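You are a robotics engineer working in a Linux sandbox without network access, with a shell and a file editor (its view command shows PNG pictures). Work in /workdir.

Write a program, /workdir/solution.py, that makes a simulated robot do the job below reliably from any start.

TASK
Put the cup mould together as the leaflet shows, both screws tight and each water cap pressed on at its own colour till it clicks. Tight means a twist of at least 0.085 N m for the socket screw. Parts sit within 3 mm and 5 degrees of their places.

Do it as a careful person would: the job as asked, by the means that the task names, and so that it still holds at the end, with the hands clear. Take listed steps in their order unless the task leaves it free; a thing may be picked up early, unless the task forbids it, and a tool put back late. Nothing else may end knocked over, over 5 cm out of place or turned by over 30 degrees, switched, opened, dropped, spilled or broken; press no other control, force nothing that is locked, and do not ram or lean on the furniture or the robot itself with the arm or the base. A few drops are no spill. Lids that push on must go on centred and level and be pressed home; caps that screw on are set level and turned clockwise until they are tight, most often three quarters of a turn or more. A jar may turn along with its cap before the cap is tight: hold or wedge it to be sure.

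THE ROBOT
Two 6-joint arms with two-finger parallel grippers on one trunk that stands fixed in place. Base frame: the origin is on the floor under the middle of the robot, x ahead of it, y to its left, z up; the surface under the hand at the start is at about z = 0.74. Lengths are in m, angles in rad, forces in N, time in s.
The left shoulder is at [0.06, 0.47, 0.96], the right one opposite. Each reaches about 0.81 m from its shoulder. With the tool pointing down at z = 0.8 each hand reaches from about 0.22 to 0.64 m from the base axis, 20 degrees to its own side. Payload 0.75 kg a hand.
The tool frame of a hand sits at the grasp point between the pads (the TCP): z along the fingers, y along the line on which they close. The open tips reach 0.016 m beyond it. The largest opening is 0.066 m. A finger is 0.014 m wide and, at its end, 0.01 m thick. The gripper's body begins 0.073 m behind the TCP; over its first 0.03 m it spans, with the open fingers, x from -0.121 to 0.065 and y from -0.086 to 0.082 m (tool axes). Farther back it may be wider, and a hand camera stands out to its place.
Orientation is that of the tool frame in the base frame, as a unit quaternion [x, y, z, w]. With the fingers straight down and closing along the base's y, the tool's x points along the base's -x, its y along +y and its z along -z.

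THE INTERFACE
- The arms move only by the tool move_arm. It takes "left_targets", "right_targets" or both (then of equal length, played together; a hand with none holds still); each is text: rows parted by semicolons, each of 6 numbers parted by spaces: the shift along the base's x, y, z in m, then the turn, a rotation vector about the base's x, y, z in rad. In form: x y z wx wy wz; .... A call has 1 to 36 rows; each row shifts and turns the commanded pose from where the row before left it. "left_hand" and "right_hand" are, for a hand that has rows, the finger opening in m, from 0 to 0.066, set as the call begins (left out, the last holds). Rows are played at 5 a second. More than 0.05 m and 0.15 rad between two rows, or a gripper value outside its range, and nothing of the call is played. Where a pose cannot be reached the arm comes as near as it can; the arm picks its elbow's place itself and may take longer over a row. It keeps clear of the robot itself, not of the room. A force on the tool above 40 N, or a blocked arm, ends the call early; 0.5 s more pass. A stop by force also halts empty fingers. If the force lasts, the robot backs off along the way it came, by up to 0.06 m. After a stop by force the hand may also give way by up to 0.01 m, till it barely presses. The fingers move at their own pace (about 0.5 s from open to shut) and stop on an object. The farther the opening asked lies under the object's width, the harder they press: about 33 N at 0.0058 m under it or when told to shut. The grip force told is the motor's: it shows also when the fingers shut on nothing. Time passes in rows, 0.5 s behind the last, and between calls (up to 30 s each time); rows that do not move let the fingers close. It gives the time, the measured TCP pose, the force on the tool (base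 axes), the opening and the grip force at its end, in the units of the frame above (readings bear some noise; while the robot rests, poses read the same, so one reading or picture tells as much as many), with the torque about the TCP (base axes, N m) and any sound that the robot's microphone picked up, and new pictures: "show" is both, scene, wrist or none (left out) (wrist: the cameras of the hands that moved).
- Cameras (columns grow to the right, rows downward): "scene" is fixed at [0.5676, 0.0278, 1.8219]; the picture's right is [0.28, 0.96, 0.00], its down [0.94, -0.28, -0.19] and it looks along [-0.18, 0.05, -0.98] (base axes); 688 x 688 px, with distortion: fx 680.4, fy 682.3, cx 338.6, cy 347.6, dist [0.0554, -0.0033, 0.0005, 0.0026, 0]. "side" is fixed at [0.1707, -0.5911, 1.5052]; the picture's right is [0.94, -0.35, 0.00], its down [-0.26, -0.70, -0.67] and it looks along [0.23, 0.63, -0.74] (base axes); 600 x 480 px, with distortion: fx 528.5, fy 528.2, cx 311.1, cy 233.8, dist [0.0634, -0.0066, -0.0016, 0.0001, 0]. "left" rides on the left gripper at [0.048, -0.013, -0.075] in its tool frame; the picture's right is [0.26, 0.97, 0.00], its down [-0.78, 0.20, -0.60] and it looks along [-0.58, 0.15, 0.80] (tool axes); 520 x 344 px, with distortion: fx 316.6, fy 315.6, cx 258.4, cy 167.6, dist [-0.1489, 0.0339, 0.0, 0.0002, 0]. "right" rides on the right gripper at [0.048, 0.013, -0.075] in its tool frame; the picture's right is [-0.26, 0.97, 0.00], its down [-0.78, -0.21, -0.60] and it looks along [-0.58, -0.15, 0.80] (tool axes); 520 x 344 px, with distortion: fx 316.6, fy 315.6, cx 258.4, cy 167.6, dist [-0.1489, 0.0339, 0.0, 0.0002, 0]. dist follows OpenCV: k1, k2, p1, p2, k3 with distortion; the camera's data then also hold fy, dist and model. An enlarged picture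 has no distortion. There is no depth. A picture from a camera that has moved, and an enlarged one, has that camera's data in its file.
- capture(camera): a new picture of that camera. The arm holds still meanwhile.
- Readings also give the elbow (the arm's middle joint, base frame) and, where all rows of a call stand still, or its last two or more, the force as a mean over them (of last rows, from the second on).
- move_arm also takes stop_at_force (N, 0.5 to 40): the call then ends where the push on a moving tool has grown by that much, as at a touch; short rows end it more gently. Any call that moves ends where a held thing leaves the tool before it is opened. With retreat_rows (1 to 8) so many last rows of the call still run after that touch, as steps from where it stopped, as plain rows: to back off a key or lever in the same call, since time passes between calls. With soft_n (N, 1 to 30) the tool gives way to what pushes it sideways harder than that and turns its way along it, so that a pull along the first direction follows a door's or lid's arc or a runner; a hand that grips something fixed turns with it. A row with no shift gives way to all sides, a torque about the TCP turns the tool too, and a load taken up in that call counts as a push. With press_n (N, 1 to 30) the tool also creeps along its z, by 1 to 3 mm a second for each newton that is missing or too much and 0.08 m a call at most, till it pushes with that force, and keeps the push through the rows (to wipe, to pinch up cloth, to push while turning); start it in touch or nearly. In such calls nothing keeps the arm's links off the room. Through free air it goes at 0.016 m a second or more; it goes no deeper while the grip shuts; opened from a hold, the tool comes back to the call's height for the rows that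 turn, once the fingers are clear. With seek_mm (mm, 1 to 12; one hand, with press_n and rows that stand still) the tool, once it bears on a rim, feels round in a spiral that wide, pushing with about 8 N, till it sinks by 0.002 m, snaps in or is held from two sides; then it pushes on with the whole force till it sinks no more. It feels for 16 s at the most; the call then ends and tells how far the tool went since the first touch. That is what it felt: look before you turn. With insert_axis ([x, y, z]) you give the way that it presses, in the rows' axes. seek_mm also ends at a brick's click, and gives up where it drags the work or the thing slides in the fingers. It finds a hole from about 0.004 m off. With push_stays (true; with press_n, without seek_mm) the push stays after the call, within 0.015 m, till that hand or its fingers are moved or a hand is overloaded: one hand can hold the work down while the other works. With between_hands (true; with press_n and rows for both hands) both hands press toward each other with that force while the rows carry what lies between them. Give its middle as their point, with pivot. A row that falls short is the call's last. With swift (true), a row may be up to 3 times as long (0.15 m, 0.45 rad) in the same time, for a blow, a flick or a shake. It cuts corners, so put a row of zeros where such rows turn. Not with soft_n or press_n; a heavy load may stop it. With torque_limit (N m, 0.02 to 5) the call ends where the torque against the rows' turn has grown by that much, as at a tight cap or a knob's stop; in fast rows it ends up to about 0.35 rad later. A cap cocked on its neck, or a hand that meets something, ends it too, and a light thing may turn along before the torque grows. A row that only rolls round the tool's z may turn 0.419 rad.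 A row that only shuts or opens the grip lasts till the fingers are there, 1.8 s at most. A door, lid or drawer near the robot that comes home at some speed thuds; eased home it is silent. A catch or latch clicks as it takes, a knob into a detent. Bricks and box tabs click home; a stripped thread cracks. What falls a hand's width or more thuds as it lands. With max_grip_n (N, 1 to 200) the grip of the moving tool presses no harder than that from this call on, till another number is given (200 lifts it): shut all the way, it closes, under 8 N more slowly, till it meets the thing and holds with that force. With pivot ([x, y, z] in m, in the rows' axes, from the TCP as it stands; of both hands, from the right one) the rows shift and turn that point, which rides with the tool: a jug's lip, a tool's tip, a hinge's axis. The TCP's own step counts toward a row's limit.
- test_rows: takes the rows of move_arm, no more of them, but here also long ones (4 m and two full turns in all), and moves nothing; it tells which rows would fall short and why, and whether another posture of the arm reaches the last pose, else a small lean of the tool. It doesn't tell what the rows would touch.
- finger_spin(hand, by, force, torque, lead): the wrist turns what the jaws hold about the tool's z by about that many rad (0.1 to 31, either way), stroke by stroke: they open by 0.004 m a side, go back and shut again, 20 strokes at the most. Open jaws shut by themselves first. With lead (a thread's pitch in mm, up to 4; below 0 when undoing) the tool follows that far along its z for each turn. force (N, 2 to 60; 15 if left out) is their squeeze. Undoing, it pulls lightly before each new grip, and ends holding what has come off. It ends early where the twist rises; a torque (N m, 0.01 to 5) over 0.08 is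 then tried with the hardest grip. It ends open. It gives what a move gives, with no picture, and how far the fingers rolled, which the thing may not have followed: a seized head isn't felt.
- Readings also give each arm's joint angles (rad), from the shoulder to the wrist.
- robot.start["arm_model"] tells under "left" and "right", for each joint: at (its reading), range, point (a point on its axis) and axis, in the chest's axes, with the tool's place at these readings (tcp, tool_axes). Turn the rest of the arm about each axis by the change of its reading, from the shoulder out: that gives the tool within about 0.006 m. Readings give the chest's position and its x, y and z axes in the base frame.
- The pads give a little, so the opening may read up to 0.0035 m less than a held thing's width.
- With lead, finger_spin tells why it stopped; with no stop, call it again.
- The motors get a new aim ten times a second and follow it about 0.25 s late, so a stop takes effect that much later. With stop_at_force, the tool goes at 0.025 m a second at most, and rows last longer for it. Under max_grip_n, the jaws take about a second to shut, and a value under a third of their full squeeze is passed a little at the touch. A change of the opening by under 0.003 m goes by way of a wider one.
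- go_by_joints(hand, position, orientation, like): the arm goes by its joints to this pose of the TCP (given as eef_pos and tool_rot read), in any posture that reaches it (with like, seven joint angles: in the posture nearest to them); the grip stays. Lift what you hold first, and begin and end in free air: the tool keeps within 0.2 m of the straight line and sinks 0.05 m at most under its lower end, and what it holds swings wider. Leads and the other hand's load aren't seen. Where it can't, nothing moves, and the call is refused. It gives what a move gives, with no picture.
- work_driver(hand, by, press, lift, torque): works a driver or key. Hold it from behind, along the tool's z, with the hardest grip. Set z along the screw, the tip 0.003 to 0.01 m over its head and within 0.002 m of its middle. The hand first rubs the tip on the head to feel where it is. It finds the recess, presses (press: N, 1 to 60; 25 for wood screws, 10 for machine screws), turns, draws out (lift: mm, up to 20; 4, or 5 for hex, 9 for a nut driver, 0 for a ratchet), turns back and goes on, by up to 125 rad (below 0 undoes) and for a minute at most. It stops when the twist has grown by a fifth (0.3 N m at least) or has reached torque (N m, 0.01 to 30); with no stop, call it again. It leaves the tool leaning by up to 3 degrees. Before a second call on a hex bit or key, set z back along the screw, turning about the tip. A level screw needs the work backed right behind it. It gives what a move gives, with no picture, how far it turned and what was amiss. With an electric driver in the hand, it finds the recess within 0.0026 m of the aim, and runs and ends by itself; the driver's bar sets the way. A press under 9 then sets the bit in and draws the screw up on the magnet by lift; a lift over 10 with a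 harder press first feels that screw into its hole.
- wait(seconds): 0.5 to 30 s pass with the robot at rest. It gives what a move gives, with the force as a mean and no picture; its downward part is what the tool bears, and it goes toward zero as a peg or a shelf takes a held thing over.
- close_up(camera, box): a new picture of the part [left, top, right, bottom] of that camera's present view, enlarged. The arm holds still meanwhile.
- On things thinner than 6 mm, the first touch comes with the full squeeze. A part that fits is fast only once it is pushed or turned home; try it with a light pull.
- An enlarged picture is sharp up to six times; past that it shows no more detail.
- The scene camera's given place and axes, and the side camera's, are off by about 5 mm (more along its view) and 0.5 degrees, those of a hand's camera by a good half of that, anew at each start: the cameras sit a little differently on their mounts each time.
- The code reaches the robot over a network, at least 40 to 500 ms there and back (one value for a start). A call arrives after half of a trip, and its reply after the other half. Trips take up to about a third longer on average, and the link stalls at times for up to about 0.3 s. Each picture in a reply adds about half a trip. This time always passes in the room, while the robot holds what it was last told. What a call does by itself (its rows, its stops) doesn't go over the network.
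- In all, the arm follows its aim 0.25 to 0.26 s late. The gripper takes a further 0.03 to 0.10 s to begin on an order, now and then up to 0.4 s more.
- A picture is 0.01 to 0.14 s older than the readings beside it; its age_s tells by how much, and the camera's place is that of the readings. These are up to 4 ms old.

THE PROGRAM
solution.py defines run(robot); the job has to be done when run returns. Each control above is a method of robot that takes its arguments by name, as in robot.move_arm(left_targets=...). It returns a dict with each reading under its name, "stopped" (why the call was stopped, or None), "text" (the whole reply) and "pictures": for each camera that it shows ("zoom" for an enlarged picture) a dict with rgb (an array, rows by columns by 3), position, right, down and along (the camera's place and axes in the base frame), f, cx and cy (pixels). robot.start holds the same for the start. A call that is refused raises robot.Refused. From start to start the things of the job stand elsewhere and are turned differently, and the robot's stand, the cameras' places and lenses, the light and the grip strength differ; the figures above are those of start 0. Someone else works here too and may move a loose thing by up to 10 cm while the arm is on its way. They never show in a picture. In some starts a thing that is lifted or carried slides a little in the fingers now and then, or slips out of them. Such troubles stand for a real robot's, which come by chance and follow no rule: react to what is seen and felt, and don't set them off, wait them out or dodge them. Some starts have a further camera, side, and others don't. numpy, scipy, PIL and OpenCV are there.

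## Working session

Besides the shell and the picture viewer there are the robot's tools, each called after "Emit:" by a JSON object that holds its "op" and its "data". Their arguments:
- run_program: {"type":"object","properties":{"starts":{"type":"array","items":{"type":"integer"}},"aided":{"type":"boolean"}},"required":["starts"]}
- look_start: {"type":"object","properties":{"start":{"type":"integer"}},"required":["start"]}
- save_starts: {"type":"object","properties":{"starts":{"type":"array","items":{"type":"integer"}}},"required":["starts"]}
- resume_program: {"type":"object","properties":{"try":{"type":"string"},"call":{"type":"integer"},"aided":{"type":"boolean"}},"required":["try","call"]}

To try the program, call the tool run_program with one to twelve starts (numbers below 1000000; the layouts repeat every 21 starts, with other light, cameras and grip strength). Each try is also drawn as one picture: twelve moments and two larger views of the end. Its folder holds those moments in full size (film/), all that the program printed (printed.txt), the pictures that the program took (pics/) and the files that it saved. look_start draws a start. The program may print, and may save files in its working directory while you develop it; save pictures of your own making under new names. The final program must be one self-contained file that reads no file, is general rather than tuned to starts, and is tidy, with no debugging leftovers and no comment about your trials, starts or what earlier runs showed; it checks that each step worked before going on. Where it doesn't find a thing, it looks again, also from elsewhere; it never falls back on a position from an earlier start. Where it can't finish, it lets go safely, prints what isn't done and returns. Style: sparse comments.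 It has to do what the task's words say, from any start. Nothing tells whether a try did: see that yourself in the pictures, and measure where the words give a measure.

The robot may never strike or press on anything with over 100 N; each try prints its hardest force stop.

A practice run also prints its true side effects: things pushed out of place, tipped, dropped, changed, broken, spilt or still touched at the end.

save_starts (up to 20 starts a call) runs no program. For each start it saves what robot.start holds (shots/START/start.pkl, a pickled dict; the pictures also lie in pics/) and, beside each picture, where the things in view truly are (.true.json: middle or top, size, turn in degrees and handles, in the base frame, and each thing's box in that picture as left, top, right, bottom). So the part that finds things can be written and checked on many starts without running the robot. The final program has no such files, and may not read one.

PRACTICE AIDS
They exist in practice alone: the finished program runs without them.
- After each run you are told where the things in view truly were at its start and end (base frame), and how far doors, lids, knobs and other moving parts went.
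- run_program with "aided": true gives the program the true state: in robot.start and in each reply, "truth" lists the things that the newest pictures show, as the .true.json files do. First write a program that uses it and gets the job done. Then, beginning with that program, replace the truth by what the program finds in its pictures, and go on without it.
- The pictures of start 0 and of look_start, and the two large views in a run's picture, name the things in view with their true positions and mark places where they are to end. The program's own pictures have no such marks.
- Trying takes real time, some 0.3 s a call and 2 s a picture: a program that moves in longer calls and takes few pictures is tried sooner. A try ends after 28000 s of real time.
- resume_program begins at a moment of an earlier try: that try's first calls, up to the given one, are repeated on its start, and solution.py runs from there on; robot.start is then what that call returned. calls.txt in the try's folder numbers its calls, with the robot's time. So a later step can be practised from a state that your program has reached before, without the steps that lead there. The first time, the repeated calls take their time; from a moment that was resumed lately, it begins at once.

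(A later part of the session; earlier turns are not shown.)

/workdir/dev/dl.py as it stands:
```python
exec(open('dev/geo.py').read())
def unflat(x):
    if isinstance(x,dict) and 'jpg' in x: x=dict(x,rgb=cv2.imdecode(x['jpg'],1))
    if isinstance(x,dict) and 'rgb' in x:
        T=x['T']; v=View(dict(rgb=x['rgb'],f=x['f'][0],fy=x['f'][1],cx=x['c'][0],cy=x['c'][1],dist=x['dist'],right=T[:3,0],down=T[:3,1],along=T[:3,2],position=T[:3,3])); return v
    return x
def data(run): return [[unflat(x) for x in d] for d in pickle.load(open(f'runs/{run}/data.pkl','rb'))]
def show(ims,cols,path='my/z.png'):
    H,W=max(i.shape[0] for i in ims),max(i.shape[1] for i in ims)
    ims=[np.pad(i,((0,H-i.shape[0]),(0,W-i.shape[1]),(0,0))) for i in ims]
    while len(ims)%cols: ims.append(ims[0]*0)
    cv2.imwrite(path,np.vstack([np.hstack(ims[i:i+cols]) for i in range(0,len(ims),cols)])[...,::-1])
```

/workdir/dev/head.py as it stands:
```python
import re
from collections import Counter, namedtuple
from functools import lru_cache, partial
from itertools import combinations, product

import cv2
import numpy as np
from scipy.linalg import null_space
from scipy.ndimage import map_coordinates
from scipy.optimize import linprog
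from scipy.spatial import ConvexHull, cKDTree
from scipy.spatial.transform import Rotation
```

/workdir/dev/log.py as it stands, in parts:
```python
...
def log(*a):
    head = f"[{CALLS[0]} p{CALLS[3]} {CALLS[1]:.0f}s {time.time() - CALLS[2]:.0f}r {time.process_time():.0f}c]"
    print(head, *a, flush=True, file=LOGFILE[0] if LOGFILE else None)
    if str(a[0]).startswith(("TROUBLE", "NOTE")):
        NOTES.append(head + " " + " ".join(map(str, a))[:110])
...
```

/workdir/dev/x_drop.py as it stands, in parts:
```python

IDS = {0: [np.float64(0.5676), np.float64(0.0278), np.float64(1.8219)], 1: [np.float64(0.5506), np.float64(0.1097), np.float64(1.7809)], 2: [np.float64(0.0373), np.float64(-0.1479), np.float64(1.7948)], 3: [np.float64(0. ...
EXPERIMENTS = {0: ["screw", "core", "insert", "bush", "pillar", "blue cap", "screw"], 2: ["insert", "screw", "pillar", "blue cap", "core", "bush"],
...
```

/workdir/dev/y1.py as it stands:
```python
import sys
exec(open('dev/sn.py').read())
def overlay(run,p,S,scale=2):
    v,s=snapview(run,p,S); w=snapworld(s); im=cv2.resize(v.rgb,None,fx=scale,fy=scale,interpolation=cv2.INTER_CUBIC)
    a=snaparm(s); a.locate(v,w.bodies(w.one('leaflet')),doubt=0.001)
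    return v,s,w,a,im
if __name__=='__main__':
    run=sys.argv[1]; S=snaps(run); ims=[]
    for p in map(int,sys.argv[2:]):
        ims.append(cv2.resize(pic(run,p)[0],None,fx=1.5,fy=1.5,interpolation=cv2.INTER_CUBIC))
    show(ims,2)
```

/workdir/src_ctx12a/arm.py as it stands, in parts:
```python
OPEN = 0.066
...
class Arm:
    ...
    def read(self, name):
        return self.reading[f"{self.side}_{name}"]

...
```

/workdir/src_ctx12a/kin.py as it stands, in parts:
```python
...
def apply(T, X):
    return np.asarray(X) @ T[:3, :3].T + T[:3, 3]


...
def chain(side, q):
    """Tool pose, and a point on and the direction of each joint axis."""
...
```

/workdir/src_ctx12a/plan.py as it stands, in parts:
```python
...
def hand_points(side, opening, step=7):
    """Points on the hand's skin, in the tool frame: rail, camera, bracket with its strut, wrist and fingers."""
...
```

View /workdir/my/z.png

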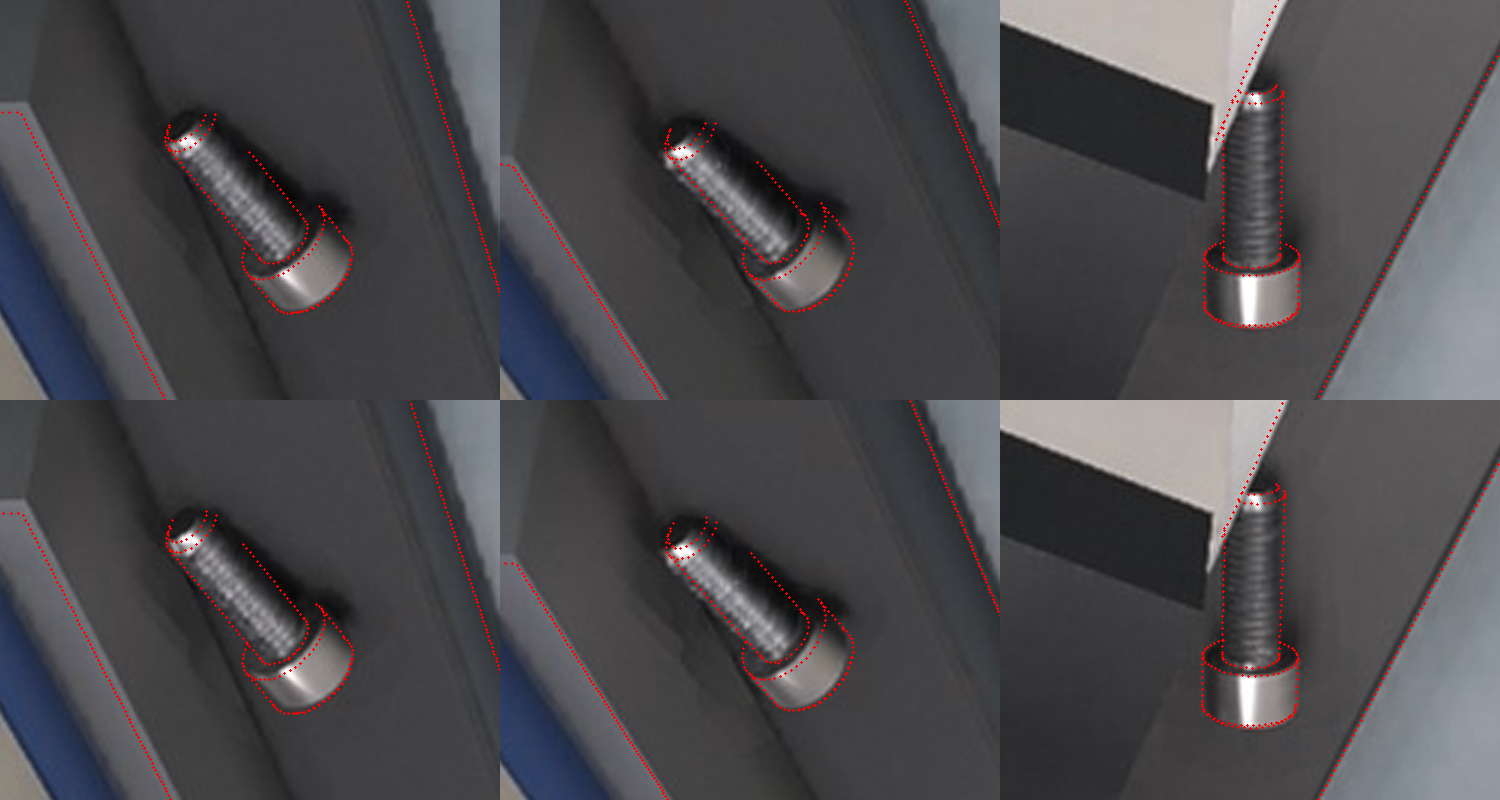

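```bash
cd /workdir && for d in runs/0{1[2-9],2[0-4]}_*; do f=$d/log.txt; [ -f $f ] || f=$d/printed.txt; awk -v r=$d '/\] (core|ring|pillar|stripper|cavity|insert|runner|screw|bush|collar|red cap|blue cap|key|run in) (left|right)/{k=$6" "$7; t=$3} /\] stroke/{k="stroke";t=$3} /TROUBLE.*(held thing left|slipped)/{print r, k, t, $3, $13,$14,$15}' $f; done | head -40; grep -h "meet the robot" runs/024_*/log.txt | cut -c1-330 | head -5; grep -c . runs/024_start20/log.txt; ls -d runs/0{1[2-9],2[0-4]}_* | wc -l
```

```text
runs/013_start1 right 8.0 124s 164s row 10 (right
runs/013_start6 right 22.0 236s 260s row 15 (right
runs/013_start6 left 15.0 382s 415s row 11 (left
runs/013_start6 left 0.0 762s 780s row 15 (left
runs/015_start1 left 22.0 338s 369s row 15 (left
runs/015_start6 left 0.0 654s 673s row 17 (left
runs/018_start0 left 29.0 968s 1047s row 4 (left
runs/018_start13 left 15.0 983s 1005s row 13 (left
runs/018_start2 left 22.0 500s 688s   
runs/018_start5 left 0.0 527s 548s row 16 (left
runs/018_start6 left 15.0 372s 400s row 15 (left
runs/020_start0 stroke 2878s 3021s row 9 (right
runs/020_start10 stroke 1626s 1695s row 5 (right
runs/020_start13 left 22.0 520s 543s row 14 (left
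runs/020_start5 left 36.0 710s 735s row 14 (left
runs/020_start6 left 0.0 603s 621s row 9 (left
runs/020_start6 in left 1605s 1899s row 6 (left
runs/020_start6 stroke 1985s 2082s row 7 (left
runs/021_start15 left 22.0 384s 436s row 12 (left
runs/021_start5 left 0.0 1060s 1087s row 11 (left
runs/021_start5 in left 1577s 1798s row 10 (left
runs/022_start11 stripper left 641s 662s in row 17
runs/022_start2 insert right 250s 278s in row 28
runs/022_start2 core right 1361s 1439s in row 9
runs/022_start7 cavity left 604s 632s in row 15
runs/022_start7 run in 1347s 1541s in row 2
runs/024_start20 core right 202s 230s in row 15
runs/024_start20 screw right 1390s 1414s in row 9
runs/024_start30 run in 1850s 2028s in row 2
runs/024_start36 cavity left 584s 602s in row 19
runs/024_start38 run in 1282s 1575s in row 2
runs/024_start54 stripper left 509s 531s in row 10
[691 p230 1943s 1785r 415c]       TEXT right hand out of reach, approached as far as the arm can: row 21 (row 21: the arm would meet the robot's body; short by 0.007 m and 0.105 rad)
[619 p190 1317s 1308r 247c]       TEXT left hand out of reach, approached as far as the arm can: row 33 (row 33: the arm would meet the robot's body; short by 0.003 m and 0.052 rad)
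[621 p190 1320s 1309r 247c]       TEXT left hand out of reach, approached as far as the arm can: row 4 (row 4: the arm would meet the robot's body; short by 0.011 m and 0.07 rad)
[696 p236 1561s 1566r 352c]       TEXT left hand out of reach, approached as far as the arm can: row 34 (row 34: the arm would meet the robot's body; short by 0.003 m and 0.052 rad)
[698 p236 1564s 1567r 352c]       TEXT left hand out of reach, approached as far as the arm can: row 4 (row 4: the arm would meet the robot's body; short by 0.01 m and 0.052 rad)
1719
71
```

```bash
cd /workdir && export OMP_NUM_THREADS=1; grep -n -A22 "held thing left" runs/024_start36/log.txt | sed 's/np.float64//g' | cut -c1-170 | head -34; python3 dev/y1.py 024_start36 84 85 86 87
```

```text
339:[298 p83 602s 621r 86c]       TEXT heard: thud | stopped in row 19 (left hand): the held thing left the tool; the commanded pose is now the measured one
340:[298 p83 602s 621r 86c] TROUBLE the left arm was stopped: stopped in row 19 (left hand): the held thing left the tool; the commanded pose is now the measured one
341-[304 p84 621s 629r 86c]    locate 405 0.84 [-0.3 -0.9  2.3  0.7  3.6  1.4] 3.9
342-[304 p84 621s 629r 87c]    still there blue cap 0.63 0.93 [0.2 0.3]
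343-[304 p84 621s 629r 87c]    looking for ['cavity']
344-[304 p84 621s 631r 89c]    found cavity 0.73 [0.5486 0.262  0.74  ] [ 0. -0.  1.]
345-[304 p84 621s 631r 89c]    missing []
346-[304 p84 621s 631r 89c] cavity left 29.0 [((1.0), (0.0), 0.066, 0.055, 0.025, 0.0), ((0.4), (0.0), 0.066, 0.055, 0.05, 0.0)] [0.5486 0.262  0.74  ] [ 0.4606 -0.0205  
347-[308 p85 642s 640r 90c]    locate 963 0.78 [-0.4 -0.7  0.6 -3.2 -2.7  4.9] 3.8
348-[308 p85 642s 640r 90c]    seen cavity 0.8 [ 0.   1.1 -0. ]
349-[310 p86 645s 643r 90c]    locate 980 0.75 [-1.3  0.6 -0.4 -2.1 -0.6  0.9] 3.6
350-[310 p86 645s 643r 90c]    seen cavity 0.79 [ 1.1 -0.8  0. ]
351-[310 p86 645s 643r 90c]    room 4.0 4.0 [0. 0. 0.]
352-[315 p86 654s 646r 90c]    at grasp [-0.9  0.6 -0.  -6.4 -9.   0.1]
353-[316 p86 656s 647r 90c]    gripped 0.0517 33.1 [-0.9  0.6 -0.  -6.4 -8.   1.8]
354-[317 p86 660s 650r 90c]    lifted 0.0517 [2.4, -0.9, -9.0]
355-[318 p87 660s 651r 90c]    in hand 0.88 [-0.97 -0.03 -0.09] [-0.13  0.44  0.  ]
356-[320 p88 665s 655r 90c]    in hand 0.9 [-1.03 -0.04 -0.08] [-0.2   0.45 -0.01]
357-[320 p88 665s 655r 91c]    locate 237 0.72 [-0.2  0.  -0.8 -1.3  1.   0.5] 2.8
358-[320 p88 665s 655r 91c]    top 0.76 [-0.63  0.22]
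359-[322 p89 667s 657r 91c]    in hand 0.9 [-1.04 -0.05 -0.08] [-0.22  0.46 -0.01]
360-[322 p89 667s 657r 91c]    locate 208 0.78 [-0.2 -0.5  0.8 -3.1 -0.9  1. ] 2.0
361-[322 p89 667s 657r 91c]    top 0.75 [-0.64  0.1 ]
362-[322 p89 667s 657r 91c]    hover [-1.96  0.75 41.86 -0.14  0.17  0.18]
```

View /workdir/my/z.png

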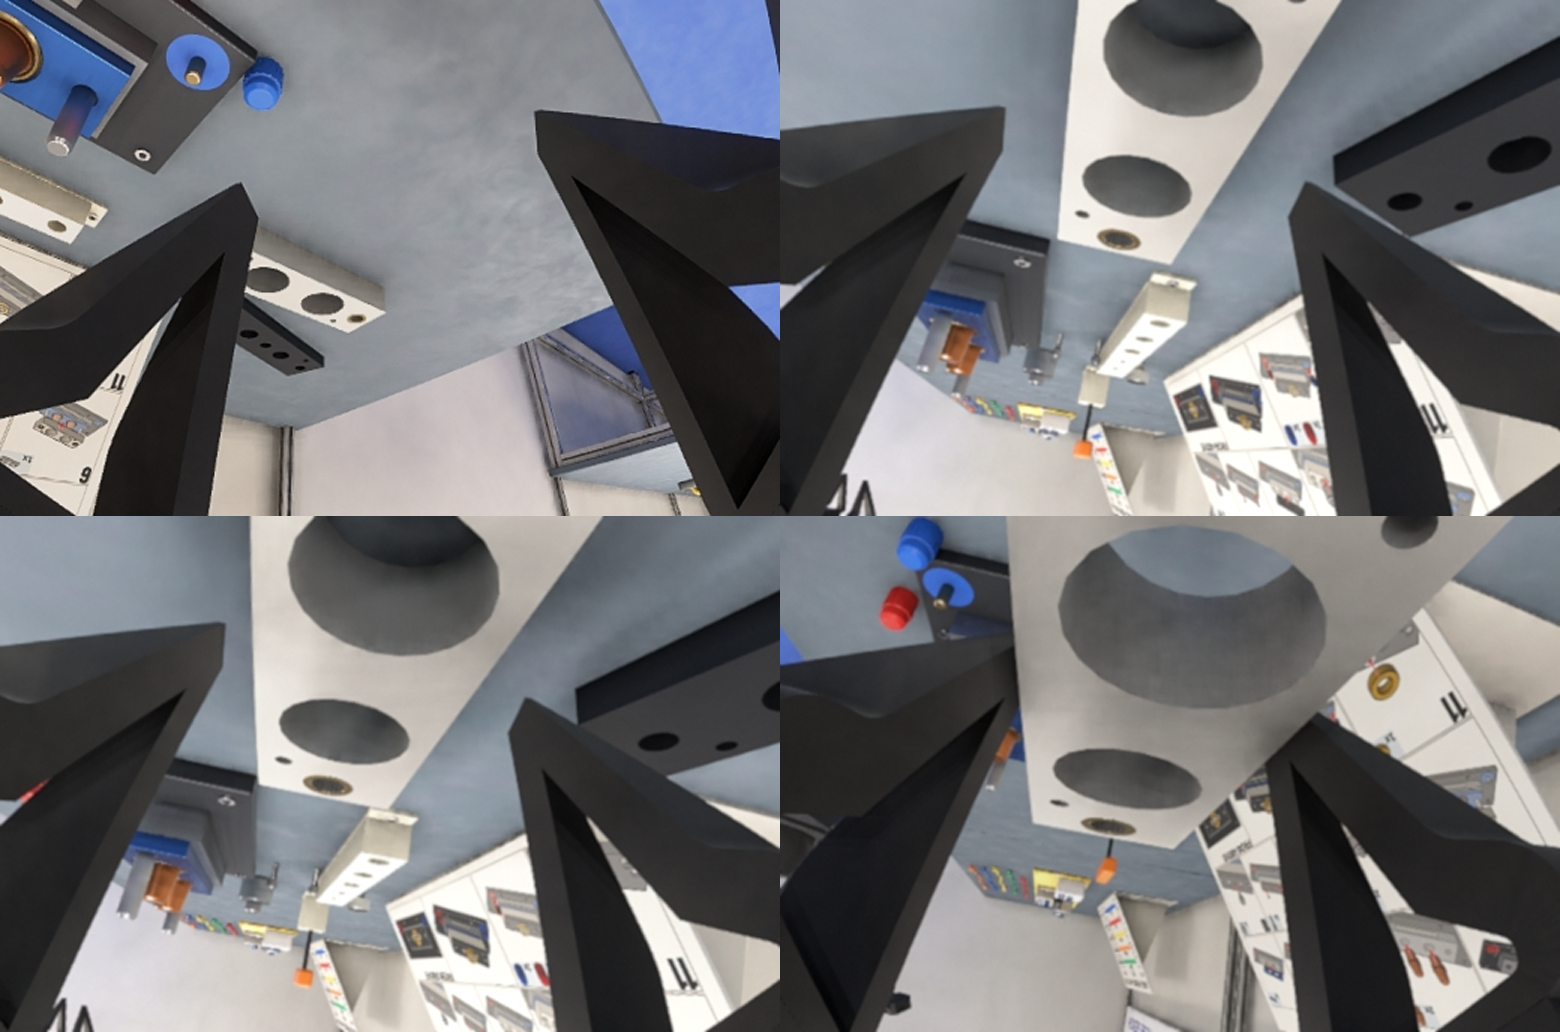

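```bash
cd /workdir && for d in runs/0{1[3-9],2[0-1]}_*; do f=$d/log.txt; [ -f $f ] || f=$d/printed.txt; awk -v r=$d '/\] (core|ring|pillar|stripper|cavity|insert|runner|screw|bush|collar|red cap|blue cap|key|run in) (left|right)/{k=$5" "$6; t=$3} /\] stroke/{k="stroke";t=$3} /TROUBLE.*(held thing left|slipped)/{print r, k, t, $3, $12,$13,$14,$15}' $f; done | head -40; for r in 020_start0 020_start10 020_start6; do grep -B7 -A3 "TROUBLE.*held thing left" runs/$r/log.txt | tail -11 | cut -c1-170; echo; done
```

```text
runs/013_start1 core right 124s 164s in row 10 (right
runs/013_start6 ring right 236s 260s in row 15 (right
runs/013_start6 pillar left 382s 415s in row 11 (left
runs/013_start6 runner left 762s 780s in row 15 (left
runs/015_start1 pillar left 338s 369s in row 15 (left
runs/015_start6 runner left 654s 673s in row 17 (left
runs/018_start0 screw left 968s 1047s in row 4 (left
runs/018_start13 runner left 983s 1005s in row 13 (left
runs/018_start2 stripper left 500s 688s fingers   
runs/018_start5 stripper left 527s 548s in row 16 (left
runs/018_start6 pillar left 372s 400s in row 15 (left
runs/020_start0 stroke 2878s 3021s in row 9 (right
runs/020_start10 stroke 1626s 1695s in row 5 (right
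runs/020_start13 pillar left 520s 543s in row 14 (left
runs/020_start5 insert left 710s 735s in row 14 (left
runs/020_start6 stripper left 603s 621s in row 9 (left
runs/020_start6 run in 1605s 1899s in row 6 (left
runs/020_start6 stroke 1985s 2082s in row 7 (left
runs/021_start15 ring left 384s 436s in row 12 (left
runs/021_start5 runner left 1060s 1087s in row 11 (left
runs/021_start5 run in 1577s 1798s in row 10 (left
[1472 p369 3015s 3212r]       TRUTH [0.475, -0.027, 0.818] [0.806, 0.83] 171.0
[1472 p369 3015s 3212r]    turned [-1.49  1.5  -4.33 -1.19  0.27  1.74] [-3.2, -5.6, 0.8] [0.31, 0.03, 0.54] 0.0146
[1474 p369 3018s 3216r]       TRUTH [0.442, 0.088, 0.819] [0.807, 0.831] -122.0
[1474 p369 3018s 3216r]       TRUTH [0.474, -0.027, 0.823] [0.81, 0.835] 172.0
[1475 p369 3021s 3219r]       TEXT stopped in row 9 (right hand): the held thing left the tool; the commanded pose is now the measured one
[1475 p369 3021s 3219r]       TRUTH [0.443, 0.088, 0.818] [0.806, 0.83] -121.0
[1475 p369 3021s 3219r]       TRUTH [0.477, -0.026, 0.818] [0.806, 0.83] 173.0
[1475 p369 3021s 3219r] TROUBLE the right arm was stopped: stopped in row 9 (right hand): the held thing left the tool; the commanded pose is now the measured one
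[1479 p369 3034s 3225r]    barred [ 0.62  0.45  0.97 -0.13  0.61] [-0.92  0.26  0.98  0.    0.  ] 1.0 0.69 -0.004 0.012
[1479 p369 3034s 3225r]    barred [ 0.62  0.45  0.97 -0.13  0.61] [-0.92  0.26  0.98  0.    0.  ] 1.0 0.72 0.01 0.012
[1479 p369 3034s 3225r]    barred [ 0.62  0.45  0.97 -0.13  0.61] [-0.92  0.26  0.98  0.    0.  ] 1.0 0.64 -0.006 0.012

[806 p199 1689s 1445r]       TRUTH [0.475, -0.179, 0.823] [0.811, 0.836] 147.0
[807 p199 1691s 1449r]       TEXT stopped in row 8 (right hand): the arm was blocked; the commanded pose is now the measured one
[807 p199 1691s 1449r]       TRUTH [0.475, -0.183, 0.822] [0.81, 0.835] 147.0
[807 p199 1691s 1449r] TROUBLE the right arm was stopped: stopped in row 8 (right hand): the arm was blocked; the commanded pose is now the measured one
[810 p199 1695s 1456r]       TEXT stopped in row 5 (right hand): the held thing left the tool; the commanded pose is now the measured one
[810 p199 1695s 1456r]       TRUTH [0.444, -0.063, 0.818] [0.806, 0.83] -126.0
[810 p199 1695s 1456r]       TRUTH [0.476, -0.177, 0.818] [0.806, 0.83] 148.0
[810 p199 1695s 1456r] TROUBLE the right arm was stopped: stopped in row 5 (right hand): the held thing left the tool; the commanded pose is now the measured one
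[813 p199 1704s 1461r]    barred [ 0.64  0.45  0.98 -0.02  0.21] [-0.92  0.26  0.98  0.    0.  ] 1.0 1.21 -0.006 0.012
[813 p199 1704s 1461r]    barred [ 0.64  0.45  0.98 -0.02  0.21] [-0.92  0.26  0.98  0.    0.  ] 1.0 1.29 0.004 0.012
[813 p199 1704s 1462r]    barred [ 0.64  0.45  0.98 -0.02  0.21] [-0.92  0.26  0.98  0.    0.  ] 1.0 1.19 -0.006 0.012

[980 p226 2076s 1632r]       TRUTH [0.444, 0.138, 0.818] [0.806, 0.83] -31.0
[980 p226 2076s 1632r]    turned [-0.35 -0.22 -6.02 -1.33  0.16  2.12] [-2.0, 0.8, 2.8] [0.03, -0.13, 0.4] 0.0154
[982 p226 2080s 1637r]       TRUTH [0.443, 0.138, 0.821] [0.808, 0.833] -31.0
[982 p226 2080s 1637r]       TRUTH [0.475, 0.023, 0.819] [0.807, 0.832] 165.0
[983 p226 2082s 1640r]       TEXT stopped in row 7 (left hand): the held thing left the tool; the commanded pose is now the measured one
[983 p226 2082s 1640r]       TRUTH [0.444, 0.138, 0.818] [0.806, 0.83] -30.0
[983 p226 2082s 1640r]       TRUTH [0.478, 0.024, 0.818] [0.806, 0.83] 167.0
[983 p226 2082s 1640r] TROUBLE the left arm was stopped: stopped in row 7 (left hand): the held thing left the tool; the commanded pose is now the measured one
[986 p226 2085s 1642r]    barred [-0.5   0.37  0.97 -0.07  0.61] [0.92 0.26 0.98 0.   0.  ] 1.0 0.57 -0.003 0.012
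[999 p236 2103s 1657r] key 0.65 [-52.7 -29.2] -30.0
[999 p236 2103s 1658r] holder 0.77 [239.9 134.9] -90.0
```

```bash
cd /workdir && export OMP_NUM_THREADS=1; cat > dev/q4.py <<'E'
exec(open('dev/sn.py').read())
for run in ('024_start37','024_start20'):
    L=pickle.load(open(f'runs/{run}/log.pkl','rb'))[0]; last={}
    for side,free,start,end,way,command,q,band,n in L:
        if side in last and np.abs(last[side]-start).max()>0.3:
            T,P,_=chain(side,start); print(run,side,'from',last[side].round(2),'stop at',start.round(2),'tcp',T[:3,3].round(3),'wrist',P[3].round(3),'elbow',P[2].round(3),'z',T[:3,2].round(2),'x',T[:3,0].round(2))
            H=apply(T,hand_points(side,OPEN,20)); k=np.hypot(*H[:,:2].T).argmin(); print('   nearest to axis',H[k].round(3), np.hypot(*H[k,:2]).round(3), 'min x',H[H[:,0].argmin()].round(3))
        last[side]=q
E
python3 dev/q4.py; grep -B6 "meet the robot" runs/024_start37/log.txt | cut -c1-160 | head -30
```

```text
024_start37 left from [-1.15 -0.38  2.45  0.1   0.75 -0.32] stop at [ 2.71  0.    2.19  0.26  1.56 -2.62] tcp [-0.138  0.503  0.927] wrist [-0.217  0.596  1.085] elbow [0.005 0.495 1.26 ] z [ 0.4  -0.47 -0.79] x [-0.38  0.7  -0.6 ]
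   nearest to axis [-0.153  0.448  1.072] 0.474 min x [-0.272  0.62   1.088]
024_start37 left from [-1.15 -0.38  2.45  0.1   0.76 -0.32] stop at [ 2.71  0.    2.18  0.26  1.56 -2.62] tcp [-0.138  0.504  0.928] wrist [-0.217  0.598  1.086] elbow [0.005 0.496 1.26 ] z [ 0.4  -0.47 -0.79] x [-0.38  0.7  -0.6 ]
   nearest to axis [-0.154  0.45   1.073] 0.475 min x [-0.273  0.622  1.088]
024_start37 left from [-1.15 -0.38  2.44  0.1   0.76 -0.31] stop at [ 2.71  0.01  2.2   0.23  1.56 -2.94] tcp [-0.131  0.509  0.924] wrist [-0.216  0.598  1.081] elbow [0.003 0.496 1.259] z [ 0.42 -0.45 -0.79] x [-0.61  0.5  -0.61]
   nearest to axis [-0.116  0.471  1.074] 0.485 min x [-0.275  0.607  1.089]
024_start37 right from [ 1.28  0.98  0.53 -0.52  1.52  1.32] stop at [ 2.17  0.44  1.51 -0.5   1.55  2.23] tcp [-0.088 -0.086  0.931] wrist [-0.202 -0.09   1.095] elbow [-0.044 -0.32   1.206] z [ 0.57  0.02 -0.82] x [-0.82 -0.04 -0.57]
   nearest to axis [-0.045 -0.055  1.077] 0.071 min x [-0.253 -0.06   1.103]
024_start20 right from [ 0.57 -0.27  2.36 -0.09  0.74  0.2 ] stop at [-2.5  -0.05  2.28 -0.3   1.53  2.83] tcp [-0.112 -0.526  0.924] wrist [-0.165 -0.639  1.08 ] elbow [ 0.025 -0.496  1.263] z [ 0.27  0.56 -0.78] x [-0.39 -0.68 -0.62]
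   nearest to axis [-0.115 -0.485  1.074] 0.499 min x [-0.222 -0.559  0.996]
[617 p190 1299s 1297r 244c]    still there red cap 0.68 1.0 [-0.9 -1.1]
[617 p190 1299s 1297r 244c]    still there blue cap 0.64 1.0 [-0.9 -1. ]
[617 p190 1299s 1297r 244c]    still there bush 0.64 0.95 [-1.6 -0.4]
[617 p190 1299s 1297r 244c]    looking for ['screw']
[617 p190 1299s 1300r 247c]    spots 24
[617 p190 1299s 1300r 247c]    missing ['screw']
[619 p190 1317s 1308r 247c]       TEXT left hand out of reach, approached as far as the arm can: row 33 (row 33: the arm would meet the robot's body; short by 0
[619 p190 1317s 1308r 247c] TROUBLE the left arm was stopped: out of reach
[621 p190 1320s 1309r 247c]       TEXT left hand out of reach, approached as far as the arm can: row 4 (row 4: the arm would meet the robot's body; short by 0.0
--
[694 p236 1542s 1554r 349c]    still there red cap 0.68 1.0 [-1.4 -0.9]
[694 p236 1542s 1554r 349c]    still there blue cap 0.64 1.0 [-1.6 -0.8]
[694 p236 1542s 1554r 349c]    still there bush 0.62 0.98 [-2.6 -0.1]
[694 p236 1542s 1554r 349c]    looking for ['screw']
[694 p236 1542s 1557r 352c]    spots 28
[694 p236 1542s 1557r 352c]    missing ['screw']
[696 p236 1561s 1566r 352c]       TEXT left hand out of reach, approached as far as the arm can: row 34 (row 34: the arm would meet the robot's body; short by 0
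[696 p236 1561s 1566r 352c] TROUBLE the left arm was stopped: out of reach
[698 p236 1564s 1567r 352c]       TEXT left hand out of reach, approached as far as the arm can: row 4 (row 4: the arm would meet the robot's body; short by 0.0
--
[749 p266 1728s 1731r 425c]    still there red cap 0.69 1.0 [ 0.  -1.6]
[749 p266 1728s 1731r 425c]    still there blue cap 0.66 1.0 [ 0.3 -1.6]
[749 p266 1728s 1731r 425c]    still there bush 0.65 0.95 [-0.3 -1.6]
[749 p266 1728s 1731r 425c]    looking for ['screw']
[749 p266 1728s 1736r 428c]    spots 25
[749 p266 1728s 1736r 429c]    missing ['screw']
[751 p266 1748s 1745r 429c]       TEXT left hand out of reach, approached as far as the arm can: row 33 (row 33: the arm would meet the robot's body; short by 0
--
[875 p337 2169s 2203r 627c] NOTE examined screw True 0.21 [ 0.5057 -0.0396  0.7573] [ 0.99  0.05 -0.15]
[878 p338 2193s 2213r 627c]    locate 666 0.94 [ 0.3 -1.5 -0.   0.1  0.8  3.2] 3.8
```

```bash
cd /workdir; wc -l src/*.py dev/log.py dev/main.py dev/head.py; cat src/job.py
```

```text
   378 src/arm.py
    31 src/exp_common.py
    33 src/exp_common2.py
   213 src/find.py
   245 src/fitter.py
   256 src/job.py
    98 src/kin.py
   219 src/order.py
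    52 src/parts.py
   292 src/plan.py
   241 src/scout.py
   177 src/shapes.py
   200 src/vision.py
   367 src/world.py
    50 dev/log.py
    16 dev/main.py
    12 dev/head.py
  2880 total


THREAD_TURNS, PITCH = 4, 0.001
# The twist is reckoned from the motors, so it must read well over the 0.085 N m that are asked for.
TIGHT, AMPLE = 0.2, 0.27
SIXTH, PLAY = np.radians([60, 8])


class Job(Fitter):
    """Builds the mould in the leaflet's order."""

    def __init__(self, robot):
        super().__init__(robot)
        self.planner = self.key_plan = self.worker = self.key_yaw = self.was = self.unread = None
        self.seated, self.places, self.strokes = [], [], 0

    def run_in(self, screw):
        """Turns the screw down by strokes of the whole hand about its axis, till the fingers slide on it."""
        arm, hold, yaws = self.planner.strokes(screw)
        log("run in", arm.side, np.degrees(hold.lean), np.degrees(yaws[[0, -1]]), hold.tool[:3, 3])  #D
        plate, opening = self.world.top(), hold.openings[0]
        place, screw.heading, firm = (inv(plate.T) @ screw.T)[:, 3], None, False

        def at(yaw, height=0.0):
            screw.T[:2, 3] = (plate.T @ place)[:2]
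            return upright(yaw, [*screw.T[:2, 3], TABLE + SCREW_HOME + height]) @ hold.tool

        self.travel(arm, arm.way_up(at(yaws[0], 0.012)), opening)
        arm.opening, arm.retreat = opening, (0.02, 0)
        for _ in range(50):
            left = 2 * np.pi * THREAD_TURNS - screw.turned
            screw.T[2, 3] = TABLE + SCREW_HOME + PITCH * max(left / 2 / np.pi, 0)
            view, head = self.sight(arm, screw), apply(screw.T, 0.021 * UP)
            if left < 0:
                near, before = arm.enlarge(view, head, 0.03), screw.heading
                keep("socket", CALLS[3], screw.T.copy(), near)  #D
                screw.heading, clear = socket_heading(near, screw.T, [arm.own_fingers()])
                log("   heading", np.degrees(screw.heading).round(1), round(clear, 2))  #D
                if firm and before is not None and abs(wrap(6 * (screw.heading - before))) < 1:
                    self.seated.append(screw)
                    log("NOTE seated", np.degrees(screw.turned).round())  #D
                    return self.withdraw(arm)
            height = max(screw.T[2, 3] - TABLE - SCREW_HOME - 0.001, 0.0007)
            arm.line(at(yaws[0], height + 0.001), 0.004)
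            arm.settle(at(yaws[0], height), head, SNUG * (1, 1, 0.8, 1, 1, 1), 4 if left > 0 else 7)
            arm.relax(0)
            log("   shut", arm.width, (small_motion(arm.tool() @ inv(at(yaws[0])), head) * 1e3).round(1))  #D
            yaw, bite = yaws[0], 0.0065 < arm.width < 0.0108
            firm = bite and (arm.tool() - at(yaw, height))[2, 3] < 0.0016
            if bite:
                span = left + 0.6 if left >= 0 else SIXTH / 2 + 0.01
                arm.go([at(y, height) for y in yaws[1:] if yaws[0] - y < span], free=False)
                yaw -= wrap(yaws[0] - yaw_of(arm.tool() @ inv(hold.tool)) - 2) + 2
                screw.turned += yaws[0] - yaw
            log("   turned", np.degrees(screw.turned).round(), arm.width, arm.read("contact_force"), arm.read("wrist_torque"), (small_motion(arm.tool() @ inv(at(yaw)), head) * 1e3).round(1))  #D
            arm.relax(opening)
            arm.go([at(yaw, 0.006), *(at(y, 0.012) for y in np.linspace(yaw, yaws[0], 2 + int((yaws[0] - yaw) / 0.14)))])
        raise Trouble("the screw does not run down")

    def hand_over(self, giver, hold):
        taker = self.other(giver)
        self.travel(giver, [self.planner.meeting(giver, taker, hold) @ inv(giver.grip)])
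        giver.check_grip(giver.view())
        stance = Stance(0, HALF_TURN, hold.openings[0], LOOK_BACK, (0, 0))
        self.take(giver.load, Plan(0, taker, hold, stance, stance))

    def fetch_key(self):
        """Gives the arm that holds the key ready for work."""
        key = self.world.one("key")
        if not any(arm.load for arm in self.arms):
            self.key_plan, self.worker = self.planner.key_plans(self.seated)
            log("key", self.key_plan.arm.side, np.degrees(self.key_plan.hold.lean), self.key_plan.take, self.worker and np.degrees(self.worker[1].lean))  #D
            self.wanted, self.key_yaw = key, yaw_of(key.T @ self.key_plan.take.turn)
            self.take(key, self.key_plan)
        if self.worker and self.key_plan.arm.load:
            self.hand_over(self.key_plan.arm, self.worker[1])
        return next(arm for arm in self.arms if arm.load)

    def tighten(self, screw):
        """Turns the seated screw on with the key, a little at a time, till the twist has risen or the stroke ends."""
        def twist():
            shaft = (arm.held() - arm.tool())[:3, 3] * (1, 1, 0)
            return (arm.read("wrist_torque") - np.cross(shaft, arm.read("contact_force")))[2]

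        arm = self.fetch_key()
        yaws = self.planner.key_stroke(arm, arm.hold, screw)[1]
        self.strokes += 1
        if yaws is None or self.strokes > 24:
            raise Trouble("the key does not get the screw tight")
        start = yaws[0] - (yaws[0] - screw.heading) % SIXTH
        heads = [upright(yaw, apply(screw.T, SCREW * UP)) for yaw in np.arange(start, yaws[-1] - 0.01, -PLAY / 2)]
        log("stroke", np.degrees([yaws[0], start, yaws[-1]]).round())  #D
        self.travel(arm, arm.way_up(raised(heads[0], 0.025) @ inv(arm.grip)))
        arm.go([raised(heads[0], 0.025) @ pose(rz(turn)) @ inv(arm.grip) for turn in (PLAY / 2, PLAY, PLAY, PLAY / 2, 0)])
        idle = twist()
        log("   idle", round(idle, 3), arm.read("wrist_torque"))  #D
        self.sight(arm)
        arm.retreat = (0.02, 0)
        self.peck(arm, screw, heads[0], heads[::5] + heads[-1:])
        depth, self.unread = (arm.held() - heads[0])[2, 3], screw
        for head in heads[2:]:
            arm.go([raised(head, depth) @ inv(arm.grip)], free=False, push=4.0)
            screw.twist = twist() - idle
            log("   turned", round(screw.twist, 3), self.off(arm, head), arm.read("contact_force"), arm.read("wrist_torque"), arm.width)  #D
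            if screw.twist > AMPLE or wrap(yaw_of(arm.held()) - yaw_of(head)) > 0.045:
                break
        log("NOTE twist", round(screw.twist, 2), np.degrees(start - yaw_of(head)).round())  #D
        self.ease_out(arm)
        self.withdraw(arm)

    def ease_out(self, arm):
        """Takes the twist off the key and wiggles it out of the socket."""
        arm.relax()
        start = arm.held()
        turns = np.r_[0.6 * PLAY, [1.2 * PLAY] * 2, 1.2 * PLAY + 0.05 * np.sin(np.arange(17) * np.pi / 2)]
        heights = np.r_[0, 0, 0, np.linspace(0, 0.01, 17)]
        poses = [raised(start, height) @ pose(rz(turn)) @ inv(arm.grip) for turn, height in zip(turns, heights)]
        arm.go(poses[:3], free=False)
        log("   turned back", self.off(arm, start), arm.read("contact_force"), arm.read("wrist_torque"), arm.width)  #D
        arm.go(poses[3:], free=False)
        log("   eased out", self.off(arm, start), arm.read("contact_force"), arm.read("wrist_torque"), arm.width)  #D

    def read_socket(self, screw):
        """Reads the heading of the screw's socket, for the next stroke of the key."""
        arm, head = min(self.arms, key=lambda a: a.load is not None), apply(screw.T, SCREW * UP)
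        self.park(self.other(arm))
        vantages = list(self.vantages(arm, head, [self.other(arm).tool()]))
        if not vantages:
            raise Trouble("no way to see the screw")
        self.travel(arm, [min(vantages, key=lambda v: v[1][2] / (v[1] @ v[1]))[0]], OPEN)
        near = arm.enlarge(self.sight(arm, screw), head, 0.03)
        keep("socket", CALLS[3], screw.T.copy(), near)  #D
        screw.heading, self.unread = socket_heading(near, screw.T, [])[0], None
        log("NOTE heading", np.degrees(screw.heading).round(1))  #D

    def return_key(self):
        arm, stance, holder = self.key_plan.arm, self.key_plan.take, self.world.one("holder")
        if not arm.load:
            self.hand_over(self.other(arm), self.key_plan.hold)
        key, home = arm.load, upright(self.key_yaw, apply(holder.T, IN_HOLDER[:3, 3]))
        mouth = raised(home, (HOLDER - KEY_FOOT) * MM)
        self.travel(arm, arm.way_up(raised(mouth, 0.02) @ inv(arm.grip)))
        self.sight(arm)
        arm.retreat = stance.way
        self.peck(arm, holder, mouth, [home])
        self.lower(arm, home)
        self.park(self.other(arm))
        self.let_go(arm, stance, home)
        self.look_at(arm, key)
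        self.wanted = None
        self.withdraw(arm)

    def carry_out(self, move):
        arm, thing = move.plan.arm, move.thing
        log(thing.kind, arm.side, np.degrees(move.plan.hold.lean).round(), [(round(s.cost, 1), round(yaw_of(s.turn), 2), *np.round([s.opening, s.back, *s.way], 3).tolist()) for s in move.plan[3:]], thing.T[:3, 3], move.goal[:3, 3], move.final)  #D
        self.wanted, self.was = thing, Thing(thing.kind, thing.T)
        arm.mishaps[thing.kind, move.plan.hold.lean] += 1
        self.take(thing, move.plan)
        (self.fit if move.final else self.stand)(arm, move.plan.put, move.goal)
        arm.mishaps[thing.kind, move.plan.hold.lean] -= 1
        self.wanted = None

    def free_hands(self):
        """Takes the hands away from the work, and sets down the part that they still hold."""
        for arm in self.out[:]:
            if arm.load and arm.lost_load():
                arm.load.T, arm.load = arm.held(), None
            if not arm.load:
                arm.relax(max(arm.opening, arm.width))
            self.withdraw(arm)
        for arm in self.arms:
            if arm.load and arm.load.loose:
                self.stand(arm, *self.planner.refuge(arm))
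                self.wanted = None

    def recover(self):
        """Clears the hands and finds again the thing that they were at."""
        self.free_hands()
        world, thing = self.world, self.wanted
        if thing and not any(arm.load for arm in self.arms):
            if thing.kind == "key":
                self.clear_view()
                whole = world.picture("scene")
                world.find_key(whole, world.tiles("scene", whole))
            elif thing in world.things and not thing.placed:
                world.things.remove(thing)
                world.lost = [self.was, thing]
                world.on_mould = gap(np.r_[thing.middle[:2], TABLE][None], [world.one("base").body])[0] < 0.02
                self.places = [t.middle for t in world.lost][:1 + (np.linalg.norm(thing.middle - self.was.middle) > 0.08)]
            self.wanted = None
        if world.missing() and not any(arm.load for arm in self.arms):
            world.upset.update(world.missing())
            self.search(self.places)
            world.on_mould = True

    def next_move(self, stage):
        """Where there seems to be no way to a part, its place is doubted."""
        try:
            return self.planner.next_move(stage)
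        except Trouble:
            for thing in self.planner.waiting(STEPS[stage].kind)[-1:]:
                self.wanted = self.was = thing
                self.world.not_there.append(thing)
            raise

    def advance(self, stage):
        """Takes the next action of this step of the leaflet; False when none is left."""
        screws = [t for t in self.world.things if t.kind == "screw" and t.placed]
        loose, slack = [t for t in screws if t not in self.seated], [t for t in screws if t.twist < TIGHT]
        if self.planner.goals(STEPS[stage].kind):
            self.carry_out(self.next_move(stage))
        elif loose:
            self.run_in(loose[0])
        elif self.unread in slack:
            self.read_socket(self.unread)
        elif slack:
            self.tighten(slack[0])
        elif any(arm.load for arm in self.arms):
            self.return_key()
        else:
            return False
        return True

    def assemble(self):
        for stage in range(len(STEPS)):
            troubles, troubled, busy = 0, False, True
            while busy:
                try:
                    if troubled:
                        self.recover()
                    troubled = False
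                    busy = self.advance(stage)
                except Trouble as trouble:
                    log("TROUBLE", trouble)  #D
                    troubles, troubled = troubles + 1, True
                    if troubles > 9:
                        raise

    def prepare(self):
        self.clear_view()
        self.world.find_parts(*self.world.find_fixtures("scene"))
        log("missing", self.world.missing())  #D
        for arm in self.arms:
            self.calibrate(arm)
        self.search()
        self.planner = Planner(self.world, self.arms)

    def work(self):
        try:
            self.prepare()
            self.assemble()
        except Trouble as trouble:
            log("NOTE gave up:", trouble)
            self.free_hands()
        for arm in self.out[:]:
            self.park(arm)
```

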